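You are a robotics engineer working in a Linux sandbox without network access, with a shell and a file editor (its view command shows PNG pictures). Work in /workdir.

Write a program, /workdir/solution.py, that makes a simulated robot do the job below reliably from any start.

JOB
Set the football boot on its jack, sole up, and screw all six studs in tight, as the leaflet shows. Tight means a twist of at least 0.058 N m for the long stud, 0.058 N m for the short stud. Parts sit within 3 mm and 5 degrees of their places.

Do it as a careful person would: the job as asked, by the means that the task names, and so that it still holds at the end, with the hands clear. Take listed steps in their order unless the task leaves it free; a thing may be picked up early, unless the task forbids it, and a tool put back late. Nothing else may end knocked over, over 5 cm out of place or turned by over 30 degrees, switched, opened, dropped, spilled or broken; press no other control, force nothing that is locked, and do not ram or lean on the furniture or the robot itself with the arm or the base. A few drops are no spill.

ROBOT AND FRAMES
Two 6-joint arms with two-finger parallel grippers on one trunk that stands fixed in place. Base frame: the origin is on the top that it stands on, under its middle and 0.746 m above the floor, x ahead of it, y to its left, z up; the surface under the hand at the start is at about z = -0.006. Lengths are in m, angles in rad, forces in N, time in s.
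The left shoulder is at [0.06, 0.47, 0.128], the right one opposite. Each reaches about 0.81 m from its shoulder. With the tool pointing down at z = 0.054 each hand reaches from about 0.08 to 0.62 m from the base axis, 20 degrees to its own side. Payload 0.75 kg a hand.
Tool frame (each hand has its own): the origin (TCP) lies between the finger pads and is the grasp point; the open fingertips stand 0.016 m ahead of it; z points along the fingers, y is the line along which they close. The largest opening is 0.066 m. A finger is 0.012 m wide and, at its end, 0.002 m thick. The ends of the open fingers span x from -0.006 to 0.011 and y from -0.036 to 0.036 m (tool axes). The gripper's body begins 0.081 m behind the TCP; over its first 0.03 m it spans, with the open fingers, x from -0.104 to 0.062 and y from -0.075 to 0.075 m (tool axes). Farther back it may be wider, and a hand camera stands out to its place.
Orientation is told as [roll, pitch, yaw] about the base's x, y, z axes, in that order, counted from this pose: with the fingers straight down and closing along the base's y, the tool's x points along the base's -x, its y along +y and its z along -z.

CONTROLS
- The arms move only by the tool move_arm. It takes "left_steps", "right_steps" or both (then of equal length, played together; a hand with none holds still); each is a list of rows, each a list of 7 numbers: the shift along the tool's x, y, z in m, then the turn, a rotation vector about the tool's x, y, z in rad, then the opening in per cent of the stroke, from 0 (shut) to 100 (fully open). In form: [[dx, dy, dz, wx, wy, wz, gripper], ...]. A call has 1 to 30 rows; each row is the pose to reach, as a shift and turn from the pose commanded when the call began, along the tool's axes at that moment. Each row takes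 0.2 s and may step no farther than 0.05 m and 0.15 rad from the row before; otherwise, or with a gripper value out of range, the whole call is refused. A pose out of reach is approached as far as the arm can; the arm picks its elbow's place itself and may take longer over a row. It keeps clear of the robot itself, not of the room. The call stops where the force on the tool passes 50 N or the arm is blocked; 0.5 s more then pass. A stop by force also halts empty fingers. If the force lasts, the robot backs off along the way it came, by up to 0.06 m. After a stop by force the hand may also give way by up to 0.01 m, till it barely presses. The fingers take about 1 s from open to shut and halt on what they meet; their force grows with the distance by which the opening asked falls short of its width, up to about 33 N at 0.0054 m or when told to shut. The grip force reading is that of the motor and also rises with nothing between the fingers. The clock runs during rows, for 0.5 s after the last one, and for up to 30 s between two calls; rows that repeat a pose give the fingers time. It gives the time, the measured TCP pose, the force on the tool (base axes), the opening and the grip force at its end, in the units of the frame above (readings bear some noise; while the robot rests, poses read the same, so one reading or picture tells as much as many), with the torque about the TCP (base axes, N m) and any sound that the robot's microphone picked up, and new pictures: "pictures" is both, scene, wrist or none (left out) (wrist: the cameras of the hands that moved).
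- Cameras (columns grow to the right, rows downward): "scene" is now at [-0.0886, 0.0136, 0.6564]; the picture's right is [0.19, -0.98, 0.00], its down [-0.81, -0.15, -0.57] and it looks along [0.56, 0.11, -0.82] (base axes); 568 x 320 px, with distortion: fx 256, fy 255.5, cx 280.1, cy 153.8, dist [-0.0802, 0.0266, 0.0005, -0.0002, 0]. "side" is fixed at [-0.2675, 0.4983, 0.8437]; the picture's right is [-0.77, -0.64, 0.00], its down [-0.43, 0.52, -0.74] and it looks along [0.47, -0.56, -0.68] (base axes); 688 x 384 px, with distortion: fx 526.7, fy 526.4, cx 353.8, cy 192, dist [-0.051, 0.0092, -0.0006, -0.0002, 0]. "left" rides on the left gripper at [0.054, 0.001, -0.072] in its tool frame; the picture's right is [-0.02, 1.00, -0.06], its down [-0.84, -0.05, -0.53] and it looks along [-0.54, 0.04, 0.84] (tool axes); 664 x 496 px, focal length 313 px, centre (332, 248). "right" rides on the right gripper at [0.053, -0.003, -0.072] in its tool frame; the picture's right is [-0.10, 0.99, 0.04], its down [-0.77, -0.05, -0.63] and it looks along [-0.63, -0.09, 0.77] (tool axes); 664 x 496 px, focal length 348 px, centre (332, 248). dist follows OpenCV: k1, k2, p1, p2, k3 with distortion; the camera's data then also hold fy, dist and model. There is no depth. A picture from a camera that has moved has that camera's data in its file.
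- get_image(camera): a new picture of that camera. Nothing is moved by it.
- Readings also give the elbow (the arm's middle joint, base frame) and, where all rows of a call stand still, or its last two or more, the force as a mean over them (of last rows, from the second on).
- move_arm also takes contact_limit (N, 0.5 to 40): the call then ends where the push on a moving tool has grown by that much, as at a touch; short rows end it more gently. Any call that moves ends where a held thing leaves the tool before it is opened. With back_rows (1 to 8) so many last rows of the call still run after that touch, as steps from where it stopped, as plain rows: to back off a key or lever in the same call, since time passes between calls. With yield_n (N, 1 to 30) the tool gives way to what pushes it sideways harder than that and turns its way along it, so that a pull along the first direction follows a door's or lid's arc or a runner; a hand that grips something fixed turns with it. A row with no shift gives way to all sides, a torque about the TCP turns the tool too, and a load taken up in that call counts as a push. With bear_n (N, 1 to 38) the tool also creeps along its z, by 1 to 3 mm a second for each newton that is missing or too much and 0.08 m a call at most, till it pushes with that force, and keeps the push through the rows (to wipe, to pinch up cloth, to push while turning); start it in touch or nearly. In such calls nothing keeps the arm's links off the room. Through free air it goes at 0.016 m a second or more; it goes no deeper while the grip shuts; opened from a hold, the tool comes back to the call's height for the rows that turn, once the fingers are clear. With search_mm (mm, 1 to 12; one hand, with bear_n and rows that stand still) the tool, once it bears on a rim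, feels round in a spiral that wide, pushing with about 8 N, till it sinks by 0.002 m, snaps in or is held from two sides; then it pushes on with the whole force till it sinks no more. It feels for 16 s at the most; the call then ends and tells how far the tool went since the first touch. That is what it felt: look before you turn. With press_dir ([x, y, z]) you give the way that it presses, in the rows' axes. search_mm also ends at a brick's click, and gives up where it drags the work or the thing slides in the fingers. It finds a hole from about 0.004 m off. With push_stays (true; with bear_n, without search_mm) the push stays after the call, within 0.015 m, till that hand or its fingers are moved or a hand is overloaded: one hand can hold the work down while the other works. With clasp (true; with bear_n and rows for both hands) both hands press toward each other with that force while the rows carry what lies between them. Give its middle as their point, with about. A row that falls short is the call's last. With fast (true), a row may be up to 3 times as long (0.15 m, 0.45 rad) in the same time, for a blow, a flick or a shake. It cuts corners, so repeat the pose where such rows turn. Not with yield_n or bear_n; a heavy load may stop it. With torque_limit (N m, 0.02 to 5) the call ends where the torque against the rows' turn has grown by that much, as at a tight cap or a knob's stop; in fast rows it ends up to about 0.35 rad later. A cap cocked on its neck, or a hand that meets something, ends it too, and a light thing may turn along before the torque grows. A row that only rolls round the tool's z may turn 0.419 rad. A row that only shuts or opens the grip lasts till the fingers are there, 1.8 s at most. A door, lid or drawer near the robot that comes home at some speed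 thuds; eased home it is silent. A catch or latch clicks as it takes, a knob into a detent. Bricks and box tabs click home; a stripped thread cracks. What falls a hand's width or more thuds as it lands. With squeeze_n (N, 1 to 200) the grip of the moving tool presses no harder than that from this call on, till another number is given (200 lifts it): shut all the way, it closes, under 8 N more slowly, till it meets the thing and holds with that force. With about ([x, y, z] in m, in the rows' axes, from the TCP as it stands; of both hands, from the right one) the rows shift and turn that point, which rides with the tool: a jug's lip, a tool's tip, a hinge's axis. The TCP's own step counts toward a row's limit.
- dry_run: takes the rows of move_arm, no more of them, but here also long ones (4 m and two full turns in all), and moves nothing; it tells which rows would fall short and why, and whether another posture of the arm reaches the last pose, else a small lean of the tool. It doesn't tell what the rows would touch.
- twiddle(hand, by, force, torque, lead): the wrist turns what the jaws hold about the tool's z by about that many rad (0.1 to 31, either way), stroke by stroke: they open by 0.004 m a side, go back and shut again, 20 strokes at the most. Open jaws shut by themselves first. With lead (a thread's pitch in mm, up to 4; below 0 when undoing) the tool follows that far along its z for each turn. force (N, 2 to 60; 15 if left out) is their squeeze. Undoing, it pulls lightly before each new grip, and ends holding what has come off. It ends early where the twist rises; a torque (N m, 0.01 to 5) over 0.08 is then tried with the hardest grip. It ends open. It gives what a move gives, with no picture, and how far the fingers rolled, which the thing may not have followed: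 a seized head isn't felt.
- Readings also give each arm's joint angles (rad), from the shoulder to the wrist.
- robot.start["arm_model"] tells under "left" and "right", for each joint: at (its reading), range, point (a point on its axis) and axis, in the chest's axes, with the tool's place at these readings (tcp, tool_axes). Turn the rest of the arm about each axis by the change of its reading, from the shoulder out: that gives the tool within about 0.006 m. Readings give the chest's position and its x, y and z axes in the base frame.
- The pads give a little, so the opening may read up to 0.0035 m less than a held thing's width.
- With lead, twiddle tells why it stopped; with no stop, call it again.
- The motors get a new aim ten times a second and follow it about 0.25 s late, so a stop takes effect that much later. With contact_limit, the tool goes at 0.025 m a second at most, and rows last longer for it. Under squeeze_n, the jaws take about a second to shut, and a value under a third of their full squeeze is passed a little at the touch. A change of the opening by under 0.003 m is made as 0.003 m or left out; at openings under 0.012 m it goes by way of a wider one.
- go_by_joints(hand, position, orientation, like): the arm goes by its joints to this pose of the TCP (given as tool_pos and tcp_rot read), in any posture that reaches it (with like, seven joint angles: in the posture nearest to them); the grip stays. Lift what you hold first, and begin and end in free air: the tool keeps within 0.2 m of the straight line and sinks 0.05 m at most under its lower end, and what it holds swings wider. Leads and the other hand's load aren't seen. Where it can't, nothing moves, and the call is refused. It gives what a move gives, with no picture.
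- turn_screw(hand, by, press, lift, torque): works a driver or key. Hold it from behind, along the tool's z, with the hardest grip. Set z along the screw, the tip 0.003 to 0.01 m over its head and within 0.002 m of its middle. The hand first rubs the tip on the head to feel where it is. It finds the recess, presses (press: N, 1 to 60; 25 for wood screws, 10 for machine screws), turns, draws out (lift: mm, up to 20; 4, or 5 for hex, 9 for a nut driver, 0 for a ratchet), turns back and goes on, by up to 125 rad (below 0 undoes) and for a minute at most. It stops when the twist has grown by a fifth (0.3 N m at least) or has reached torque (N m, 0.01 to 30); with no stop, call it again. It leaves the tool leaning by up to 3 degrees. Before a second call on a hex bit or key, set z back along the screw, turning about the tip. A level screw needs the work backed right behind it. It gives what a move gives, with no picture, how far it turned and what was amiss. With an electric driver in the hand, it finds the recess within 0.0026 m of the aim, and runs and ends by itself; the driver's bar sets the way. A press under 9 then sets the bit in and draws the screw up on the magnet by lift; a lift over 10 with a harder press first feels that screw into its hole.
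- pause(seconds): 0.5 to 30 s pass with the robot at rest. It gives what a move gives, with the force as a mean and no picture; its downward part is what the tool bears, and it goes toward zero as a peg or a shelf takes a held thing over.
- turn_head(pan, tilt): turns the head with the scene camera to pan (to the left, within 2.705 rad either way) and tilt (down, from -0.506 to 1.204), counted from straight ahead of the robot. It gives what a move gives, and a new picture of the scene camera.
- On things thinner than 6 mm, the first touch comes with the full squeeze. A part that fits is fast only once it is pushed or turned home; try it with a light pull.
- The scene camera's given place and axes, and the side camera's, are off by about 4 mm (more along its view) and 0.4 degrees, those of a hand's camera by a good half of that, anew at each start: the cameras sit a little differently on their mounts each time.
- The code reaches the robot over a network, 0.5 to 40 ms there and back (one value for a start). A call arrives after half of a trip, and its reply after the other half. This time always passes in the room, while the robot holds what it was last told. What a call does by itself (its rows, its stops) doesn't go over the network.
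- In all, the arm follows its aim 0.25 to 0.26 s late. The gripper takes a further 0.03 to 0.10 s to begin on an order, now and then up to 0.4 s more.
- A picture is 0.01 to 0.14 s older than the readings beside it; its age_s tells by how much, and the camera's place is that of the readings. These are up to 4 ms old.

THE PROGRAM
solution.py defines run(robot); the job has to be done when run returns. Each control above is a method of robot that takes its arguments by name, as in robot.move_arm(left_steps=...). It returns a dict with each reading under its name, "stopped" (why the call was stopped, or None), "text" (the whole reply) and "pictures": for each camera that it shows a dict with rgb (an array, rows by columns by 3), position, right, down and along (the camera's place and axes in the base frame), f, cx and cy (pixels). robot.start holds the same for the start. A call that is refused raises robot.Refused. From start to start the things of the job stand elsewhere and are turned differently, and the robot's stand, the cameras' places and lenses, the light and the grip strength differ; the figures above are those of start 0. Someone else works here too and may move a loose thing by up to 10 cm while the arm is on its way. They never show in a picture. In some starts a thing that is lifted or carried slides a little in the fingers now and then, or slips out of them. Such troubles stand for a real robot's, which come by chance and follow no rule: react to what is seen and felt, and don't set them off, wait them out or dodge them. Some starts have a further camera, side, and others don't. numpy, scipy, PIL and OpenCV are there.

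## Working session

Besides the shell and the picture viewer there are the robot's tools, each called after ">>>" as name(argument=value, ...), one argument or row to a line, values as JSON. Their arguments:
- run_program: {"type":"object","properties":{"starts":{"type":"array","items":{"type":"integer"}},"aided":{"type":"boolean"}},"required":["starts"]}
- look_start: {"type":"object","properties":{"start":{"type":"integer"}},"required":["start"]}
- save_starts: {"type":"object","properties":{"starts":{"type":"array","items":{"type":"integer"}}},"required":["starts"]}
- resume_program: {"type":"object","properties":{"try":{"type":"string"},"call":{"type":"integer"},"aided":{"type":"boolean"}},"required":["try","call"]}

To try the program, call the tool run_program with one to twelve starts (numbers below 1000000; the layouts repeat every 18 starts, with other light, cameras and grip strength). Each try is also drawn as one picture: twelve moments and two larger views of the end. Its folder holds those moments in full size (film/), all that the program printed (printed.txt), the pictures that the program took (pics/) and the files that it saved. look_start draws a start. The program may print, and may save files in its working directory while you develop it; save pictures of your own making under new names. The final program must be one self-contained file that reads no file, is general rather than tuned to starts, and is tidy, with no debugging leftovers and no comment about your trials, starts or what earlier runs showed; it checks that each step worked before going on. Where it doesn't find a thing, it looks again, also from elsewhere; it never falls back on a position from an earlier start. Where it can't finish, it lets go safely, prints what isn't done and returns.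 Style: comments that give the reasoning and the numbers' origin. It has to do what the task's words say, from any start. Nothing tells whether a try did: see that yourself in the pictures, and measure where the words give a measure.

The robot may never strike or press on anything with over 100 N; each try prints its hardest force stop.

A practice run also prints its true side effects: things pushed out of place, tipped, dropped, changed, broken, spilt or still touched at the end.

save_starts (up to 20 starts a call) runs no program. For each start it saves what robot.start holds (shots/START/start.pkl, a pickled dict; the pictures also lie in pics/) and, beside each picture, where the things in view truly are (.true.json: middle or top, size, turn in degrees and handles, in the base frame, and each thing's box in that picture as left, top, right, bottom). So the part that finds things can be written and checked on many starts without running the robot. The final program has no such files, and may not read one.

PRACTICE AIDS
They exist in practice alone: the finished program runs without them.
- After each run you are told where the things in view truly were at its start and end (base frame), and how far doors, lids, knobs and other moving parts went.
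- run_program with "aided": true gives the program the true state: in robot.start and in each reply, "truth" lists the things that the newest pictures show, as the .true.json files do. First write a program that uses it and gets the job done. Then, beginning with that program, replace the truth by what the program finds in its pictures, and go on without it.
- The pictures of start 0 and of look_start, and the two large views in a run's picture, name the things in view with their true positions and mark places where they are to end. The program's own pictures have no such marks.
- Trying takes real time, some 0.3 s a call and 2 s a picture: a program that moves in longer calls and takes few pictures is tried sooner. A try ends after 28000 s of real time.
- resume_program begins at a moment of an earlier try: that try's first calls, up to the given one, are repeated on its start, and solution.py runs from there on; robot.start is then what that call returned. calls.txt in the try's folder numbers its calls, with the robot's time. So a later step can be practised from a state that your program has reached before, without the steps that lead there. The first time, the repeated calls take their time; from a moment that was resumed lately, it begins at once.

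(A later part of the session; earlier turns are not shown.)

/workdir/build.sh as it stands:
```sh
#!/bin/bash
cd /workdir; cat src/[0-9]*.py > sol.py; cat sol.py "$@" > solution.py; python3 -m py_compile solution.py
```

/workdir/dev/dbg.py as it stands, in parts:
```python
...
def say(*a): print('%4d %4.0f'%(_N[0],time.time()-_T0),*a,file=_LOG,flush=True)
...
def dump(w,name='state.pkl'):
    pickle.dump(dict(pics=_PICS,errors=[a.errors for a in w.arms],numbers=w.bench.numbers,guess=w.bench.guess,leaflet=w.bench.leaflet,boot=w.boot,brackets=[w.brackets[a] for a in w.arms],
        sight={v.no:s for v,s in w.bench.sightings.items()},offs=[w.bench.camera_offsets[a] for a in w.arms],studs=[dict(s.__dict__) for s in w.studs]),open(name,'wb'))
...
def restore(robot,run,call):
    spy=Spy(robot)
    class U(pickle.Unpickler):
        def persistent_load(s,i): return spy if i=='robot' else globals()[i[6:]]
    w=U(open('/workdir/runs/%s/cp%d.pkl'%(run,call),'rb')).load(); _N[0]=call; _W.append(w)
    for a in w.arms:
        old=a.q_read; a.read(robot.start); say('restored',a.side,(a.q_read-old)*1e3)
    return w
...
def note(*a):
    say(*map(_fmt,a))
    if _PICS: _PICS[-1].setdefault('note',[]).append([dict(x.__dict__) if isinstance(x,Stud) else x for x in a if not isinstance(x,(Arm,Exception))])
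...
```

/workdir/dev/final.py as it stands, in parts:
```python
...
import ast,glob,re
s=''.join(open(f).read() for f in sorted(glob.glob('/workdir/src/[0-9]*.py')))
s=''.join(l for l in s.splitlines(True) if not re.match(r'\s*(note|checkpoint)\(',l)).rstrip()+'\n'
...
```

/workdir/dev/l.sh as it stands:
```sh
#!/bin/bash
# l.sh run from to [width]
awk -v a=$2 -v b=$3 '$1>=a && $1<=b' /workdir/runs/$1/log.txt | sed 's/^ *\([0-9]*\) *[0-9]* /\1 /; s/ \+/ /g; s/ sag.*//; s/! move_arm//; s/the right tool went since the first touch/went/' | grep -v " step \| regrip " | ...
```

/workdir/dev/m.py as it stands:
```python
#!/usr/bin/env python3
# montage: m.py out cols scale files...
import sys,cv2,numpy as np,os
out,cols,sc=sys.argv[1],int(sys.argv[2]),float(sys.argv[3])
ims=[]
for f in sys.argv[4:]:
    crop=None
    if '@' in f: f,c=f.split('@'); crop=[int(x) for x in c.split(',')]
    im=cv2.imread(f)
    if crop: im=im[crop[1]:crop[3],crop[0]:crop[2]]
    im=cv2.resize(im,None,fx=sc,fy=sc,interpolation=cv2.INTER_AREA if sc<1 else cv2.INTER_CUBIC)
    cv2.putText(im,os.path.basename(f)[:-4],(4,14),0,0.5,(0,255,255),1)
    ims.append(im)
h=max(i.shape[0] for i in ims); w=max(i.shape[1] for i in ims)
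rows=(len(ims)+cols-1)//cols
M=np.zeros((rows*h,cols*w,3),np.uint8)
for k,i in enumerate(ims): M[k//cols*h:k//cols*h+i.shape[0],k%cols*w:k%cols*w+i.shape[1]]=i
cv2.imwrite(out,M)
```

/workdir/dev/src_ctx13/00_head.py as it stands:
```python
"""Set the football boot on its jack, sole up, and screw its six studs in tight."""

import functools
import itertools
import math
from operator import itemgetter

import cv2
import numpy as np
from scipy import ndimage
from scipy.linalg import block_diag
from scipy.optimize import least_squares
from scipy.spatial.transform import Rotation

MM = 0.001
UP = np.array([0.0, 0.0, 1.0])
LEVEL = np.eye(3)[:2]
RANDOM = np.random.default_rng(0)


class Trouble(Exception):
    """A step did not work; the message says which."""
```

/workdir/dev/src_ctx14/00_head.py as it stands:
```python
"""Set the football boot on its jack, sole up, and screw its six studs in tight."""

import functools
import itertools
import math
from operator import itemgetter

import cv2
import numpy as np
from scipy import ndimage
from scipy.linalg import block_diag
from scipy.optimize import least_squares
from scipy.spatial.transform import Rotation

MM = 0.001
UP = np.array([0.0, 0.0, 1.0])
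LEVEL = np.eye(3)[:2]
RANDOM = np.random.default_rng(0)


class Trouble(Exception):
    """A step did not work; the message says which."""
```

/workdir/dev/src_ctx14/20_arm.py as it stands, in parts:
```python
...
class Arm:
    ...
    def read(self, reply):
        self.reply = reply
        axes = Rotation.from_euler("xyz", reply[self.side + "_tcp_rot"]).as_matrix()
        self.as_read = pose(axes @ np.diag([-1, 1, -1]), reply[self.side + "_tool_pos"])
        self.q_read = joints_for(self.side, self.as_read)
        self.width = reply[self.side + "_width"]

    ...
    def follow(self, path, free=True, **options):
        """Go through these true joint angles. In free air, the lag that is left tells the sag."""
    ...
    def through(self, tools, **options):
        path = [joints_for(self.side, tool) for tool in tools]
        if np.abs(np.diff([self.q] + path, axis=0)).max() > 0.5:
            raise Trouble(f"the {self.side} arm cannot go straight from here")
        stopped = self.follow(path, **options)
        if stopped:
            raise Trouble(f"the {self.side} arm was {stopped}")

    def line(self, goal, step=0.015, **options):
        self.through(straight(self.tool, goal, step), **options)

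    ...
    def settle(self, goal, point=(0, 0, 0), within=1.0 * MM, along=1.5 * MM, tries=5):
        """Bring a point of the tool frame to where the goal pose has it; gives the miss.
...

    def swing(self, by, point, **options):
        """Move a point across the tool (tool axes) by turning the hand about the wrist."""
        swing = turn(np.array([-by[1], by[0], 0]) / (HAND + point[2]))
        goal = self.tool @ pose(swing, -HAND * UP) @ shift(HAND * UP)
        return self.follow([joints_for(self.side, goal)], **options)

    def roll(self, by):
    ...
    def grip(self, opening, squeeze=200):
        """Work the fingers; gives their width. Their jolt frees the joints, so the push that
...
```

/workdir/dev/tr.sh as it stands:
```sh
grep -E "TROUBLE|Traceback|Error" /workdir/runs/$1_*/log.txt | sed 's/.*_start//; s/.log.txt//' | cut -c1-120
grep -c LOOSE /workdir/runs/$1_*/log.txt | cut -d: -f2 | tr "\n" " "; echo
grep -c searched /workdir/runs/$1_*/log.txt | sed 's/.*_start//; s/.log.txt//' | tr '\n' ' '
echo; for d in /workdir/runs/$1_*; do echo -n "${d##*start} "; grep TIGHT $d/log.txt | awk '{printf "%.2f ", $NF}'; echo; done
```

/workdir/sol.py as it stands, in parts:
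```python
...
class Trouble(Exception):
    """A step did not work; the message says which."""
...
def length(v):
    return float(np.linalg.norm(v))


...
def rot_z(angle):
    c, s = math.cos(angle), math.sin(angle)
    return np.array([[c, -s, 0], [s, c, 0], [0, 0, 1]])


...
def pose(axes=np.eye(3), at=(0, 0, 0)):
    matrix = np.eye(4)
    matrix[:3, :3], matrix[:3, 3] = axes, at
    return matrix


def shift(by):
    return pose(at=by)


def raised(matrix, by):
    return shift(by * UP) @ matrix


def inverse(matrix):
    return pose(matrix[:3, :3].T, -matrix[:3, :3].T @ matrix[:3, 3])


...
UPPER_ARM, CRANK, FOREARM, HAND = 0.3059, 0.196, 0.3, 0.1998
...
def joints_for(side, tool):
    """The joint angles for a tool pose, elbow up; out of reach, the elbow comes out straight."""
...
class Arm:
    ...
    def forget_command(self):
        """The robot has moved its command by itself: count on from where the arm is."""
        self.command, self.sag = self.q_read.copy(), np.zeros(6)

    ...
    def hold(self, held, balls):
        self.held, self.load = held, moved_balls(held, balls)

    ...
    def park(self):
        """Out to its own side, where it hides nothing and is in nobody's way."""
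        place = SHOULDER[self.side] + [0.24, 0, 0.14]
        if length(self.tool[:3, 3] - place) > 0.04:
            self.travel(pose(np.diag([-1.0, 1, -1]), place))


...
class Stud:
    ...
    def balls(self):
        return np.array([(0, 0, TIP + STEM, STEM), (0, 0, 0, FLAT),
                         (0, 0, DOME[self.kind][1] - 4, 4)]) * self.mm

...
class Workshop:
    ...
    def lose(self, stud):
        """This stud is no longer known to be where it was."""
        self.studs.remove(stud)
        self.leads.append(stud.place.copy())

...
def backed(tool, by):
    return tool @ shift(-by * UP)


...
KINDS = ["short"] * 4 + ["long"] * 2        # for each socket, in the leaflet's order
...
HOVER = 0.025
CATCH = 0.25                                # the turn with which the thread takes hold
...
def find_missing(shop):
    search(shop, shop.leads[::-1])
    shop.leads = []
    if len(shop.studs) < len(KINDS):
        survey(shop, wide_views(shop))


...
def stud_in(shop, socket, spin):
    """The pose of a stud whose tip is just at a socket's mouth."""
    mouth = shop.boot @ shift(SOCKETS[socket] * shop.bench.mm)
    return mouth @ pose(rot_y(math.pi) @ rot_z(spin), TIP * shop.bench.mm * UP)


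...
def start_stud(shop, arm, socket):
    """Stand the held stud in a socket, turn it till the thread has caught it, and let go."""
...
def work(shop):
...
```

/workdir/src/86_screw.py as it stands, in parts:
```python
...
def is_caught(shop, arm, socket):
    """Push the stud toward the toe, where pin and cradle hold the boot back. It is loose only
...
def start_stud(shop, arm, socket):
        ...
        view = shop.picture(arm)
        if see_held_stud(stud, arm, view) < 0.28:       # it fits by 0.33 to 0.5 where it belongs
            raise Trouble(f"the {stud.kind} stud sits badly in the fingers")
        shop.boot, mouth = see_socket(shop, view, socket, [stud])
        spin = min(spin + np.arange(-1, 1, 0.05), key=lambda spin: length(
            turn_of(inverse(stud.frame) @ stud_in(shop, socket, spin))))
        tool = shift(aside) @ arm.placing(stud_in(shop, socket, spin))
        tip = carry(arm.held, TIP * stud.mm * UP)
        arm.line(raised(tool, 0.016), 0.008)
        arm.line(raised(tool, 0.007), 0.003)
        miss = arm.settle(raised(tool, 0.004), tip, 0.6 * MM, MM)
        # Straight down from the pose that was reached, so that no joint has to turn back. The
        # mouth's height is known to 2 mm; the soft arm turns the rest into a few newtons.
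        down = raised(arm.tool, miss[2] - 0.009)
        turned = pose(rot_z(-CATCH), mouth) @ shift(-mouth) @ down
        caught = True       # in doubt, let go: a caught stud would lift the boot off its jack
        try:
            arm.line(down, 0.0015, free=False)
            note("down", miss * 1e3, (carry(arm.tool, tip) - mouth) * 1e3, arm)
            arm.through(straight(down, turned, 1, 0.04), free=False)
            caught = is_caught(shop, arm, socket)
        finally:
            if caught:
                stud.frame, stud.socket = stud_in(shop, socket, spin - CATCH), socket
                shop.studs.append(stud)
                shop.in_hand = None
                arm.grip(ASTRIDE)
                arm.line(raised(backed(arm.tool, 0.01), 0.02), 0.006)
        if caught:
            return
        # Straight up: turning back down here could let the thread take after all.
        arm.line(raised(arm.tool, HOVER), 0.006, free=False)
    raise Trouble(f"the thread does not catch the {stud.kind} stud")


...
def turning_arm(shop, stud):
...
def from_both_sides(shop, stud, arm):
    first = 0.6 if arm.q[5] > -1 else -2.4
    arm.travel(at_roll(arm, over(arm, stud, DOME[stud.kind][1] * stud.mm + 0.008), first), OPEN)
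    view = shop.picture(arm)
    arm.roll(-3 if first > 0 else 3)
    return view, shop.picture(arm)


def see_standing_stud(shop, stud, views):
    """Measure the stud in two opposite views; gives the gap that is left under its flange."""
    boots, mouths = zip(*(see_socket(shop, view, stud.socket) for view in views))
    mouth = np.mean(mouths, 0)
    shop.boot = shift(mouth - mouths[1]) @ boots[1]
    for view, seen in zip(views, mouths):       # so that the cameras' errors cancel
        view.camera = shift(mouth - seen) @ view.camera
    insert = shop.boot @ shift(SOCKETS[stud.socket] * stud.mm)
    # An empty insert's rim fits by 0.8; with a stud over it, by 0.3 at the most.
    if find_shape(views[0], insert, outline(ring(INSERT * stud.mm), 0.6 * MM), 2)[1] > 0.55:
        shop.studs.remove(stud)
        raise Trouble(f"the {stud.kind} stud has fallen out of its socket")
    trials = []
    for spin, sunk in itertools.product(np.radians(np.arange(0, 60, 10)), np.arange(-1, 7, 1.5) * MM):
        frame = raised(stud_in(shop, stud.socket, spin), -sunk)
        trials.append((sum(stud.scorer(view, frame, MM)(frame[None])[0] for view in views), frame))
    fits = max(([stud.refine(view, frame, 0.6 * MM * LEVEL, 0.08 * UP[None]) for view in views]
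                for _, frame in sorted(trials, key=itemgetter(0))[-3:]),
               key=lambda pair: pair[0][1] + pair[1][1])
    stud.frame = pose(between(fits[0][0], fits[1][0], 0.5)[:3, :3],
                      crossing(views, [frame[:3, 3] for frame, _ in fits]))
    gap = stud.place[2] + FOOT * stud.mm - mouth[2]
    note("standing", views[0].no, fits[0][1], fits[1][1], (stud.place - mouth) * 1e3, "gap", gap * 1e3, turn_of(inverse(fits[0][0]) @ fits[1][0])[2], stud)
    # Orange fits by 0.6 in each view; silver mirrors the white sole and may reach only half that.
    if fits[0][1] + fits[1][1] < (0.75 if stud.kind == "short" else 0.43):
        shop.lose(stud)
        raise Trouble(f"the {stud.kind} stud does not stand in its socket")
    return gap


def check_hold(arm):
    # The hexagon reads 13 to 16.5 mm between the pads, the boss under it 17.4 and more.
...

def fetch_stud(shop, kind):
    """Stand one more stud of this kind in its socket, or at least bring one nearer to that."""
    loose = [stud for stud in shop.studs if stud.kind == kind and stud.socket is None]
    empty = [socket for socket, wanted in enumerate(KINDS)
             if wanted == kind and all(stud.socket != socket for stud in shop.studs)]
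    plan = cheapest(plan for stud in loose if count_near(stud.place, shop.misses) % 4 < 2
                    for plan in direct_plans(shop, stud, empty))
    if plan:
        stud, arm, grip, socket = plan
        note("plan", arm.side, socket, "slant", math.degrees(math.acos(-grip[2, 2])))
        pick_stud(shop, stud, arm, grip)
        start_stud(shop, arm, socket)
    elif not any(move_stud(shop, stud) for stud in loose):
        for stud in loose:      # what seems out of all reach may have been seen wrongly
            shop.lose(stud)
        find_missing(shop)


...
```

```bash
cd /workdir; bash dev/tr.sh 077; grep -h "before push\|nudged" runs/077_*/log.txt | cut -c1-120 | sed 's/ \+/ /g'; for d in runs/077_*; do echo -n "${d##*start} "; awk '/readings/{r=$4} /TIGHT/{printf "%s ", r}' $d/log.txt; echo; done
```

```text
281: 138  507 TROUBLE the fingers did not close on the short stud
281: 300  917 TROUBLE the fingers have no hold on the standing stud
283: 785 1421 TROUBLE the long stud sits badly in the fingers
283: 938 1814 TROUBLE no long stud lies within reach
283:1117 2196 TROUBLE no long stud lies within reach
283:1324 2678 TROUBLE no long stud lies within reach
283:1536 3244 TROUBLE no long stud lies within reach
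283:1753 3722 TROUBLE no long stud lies within reach
283:2014 4182 TROUBLE no long stud lies within reach
283:2291 4671 TROUBLE no long stud lies within reach
285:  97  403 TROUBLE a long stud no longer lies as it was seen
0 0 0 0 1 0 3 2 1 0 0 0 
276:1 277:2 278:1 279:1 280:2 281:1 282:1 283:1 284:1 285:1 286:1 289:1 
276 5.58 5.60 5.60 5.60 5.62 5.58 
277 6.65 6.64 6.70 6.69 6.66 6.62 
278 6.14 6.12 6.14 6.11 6.17 6.15 
279 6.55 6.56 6.56 6.57 6.57 6.54 
280 5.14 5.13 5.18 5.13 5.16 5.17 
281 4.78 4.67 4.67 4.69 4.87 4.67 
282 5.18 5.16 5.17 5.19 5.19 5.19 
283 6.06 6.05 6.04 6.74 6.04 
284 6.17 6.18 6.17 6.17 6.18 6.17 
285 5.27 5.28 5.29 5.26 5.28 5.29 
286 5.13 5.23 5.13 5.13 5.14 5.14 
289 5.99 5.97 5.98 5.95 5.98 5.99 
 119 393 before push -0.502 w6.9 g0 F[ 0.6 -4.1 3.1] T[ 0.04 0.07 -0.03] sag[-1. -9. 1. -7. 1. -2.]
 120 395 nudged left 0.006 [13. 35.71 0. ] [ 0.76 -1.22 0.91] [ 0.01 -0. -1. ] est y8 t48 | truth None
 58 311 before push 0.916 w6.8 g0 F[-0.5 0.2 3. ] T[-0.1 0.02 0.16] sag[ 0. -5. 0. 0. -1. 6.]
 59 314 nudged right 0.006 [38. 0. 0.] [-0.56 0.34 0.43] [-0.03 0.02 -1. ] est y40 t89 | truth None
 109 485 before push 0.249 w5.4 g0 F[0.3 0.4 3.4] T[-0.05 0.13 0.1 ] sag[ 1. -8. 7. 1. -8. 2.]
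 110 487 nudged right 0.006 [37.42 -6.6 0. ] [-1.18 1.24 0.45] [ 0.02 0.03 -1. ] est y31 t89 | truth None
 94 360 before push -1.117 w5.8 g0 F[-0.9 -0.5 2.9] T[ 0.01 -0.03 -0.07] sag[ -1. -2. 4. 18. 1. -14.]
 95 363 nudged right 0.006 [38. 0. 0.] [-2.03 -0.14 -1.24] [ 0. 0.61 -0.79] est y-149 t89 | truth None
 122 477 before push 0.095 w5.8 g0 F[1.4 3.5 3.3] T[-0.09 -0.06 -0.04] sag[ -4. -1. 5. 13. 4. -10.]
 123 480 nudged right 0.006 [37.42 6.6 0. ] [-1.85 -1.16 -1.13] [-0.12 0.71 -0.7 ] est y-139 t89 | truth None
 152 608 before push 0.771 w7.0 g0 F[0.6 6.5 8.6] T[ 0.02 0.31 -0.12] sag[ -6. -5. 7. -12. -10. 3.]
 153 611 nudged right 0.006 [ 0. -38. 0.] [ 3.73 -2.55 -3.89] [-0.38 -0.14 -0.91] est y-111 t89 | truth None
 53 288 before push -0.549 w6.8 g0 F[-0.5 1.6 3.2] T[-0.1 0.02 -0.1 ] sag[-7. 1. -1. 7. 2. -5.]
 54 290 nudged right 0.006 [-38. 0. 0.] [ 3.23 -0.92 -0.79] [-0.06 0.05 -1. ] est y46 t89 | truth None
276 0.273 0.225 0.268 0.258 0.214 0.222 
277 0.358 0.374 0.390 0.335 0.379 0.388 
278 0.245 0.187 0.158 0.115 0.172 0.186 
279 0.348 0.365 0.347 0.377 0.405 0.336 
280 0.326 0.273 0.283 0.300 0.275 0.255 
281 0.129 0.201 0.275 0.218 0.189 0.193 
282 0.259 0.237 0.227 0.225 0.268 0.232 
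283 0.183 0.198 0.171 0.120 0.164 
284 0.309 0.270 0.267 0.295 0.280 0.282 
285 0.415 0.407 0.371 0.393 0.263 0.354 
286 0.190 0.225 0.206 0.188 0.169 0.134 
289 0.176 0.136 0.188 0.166 0.173 0.146 
```

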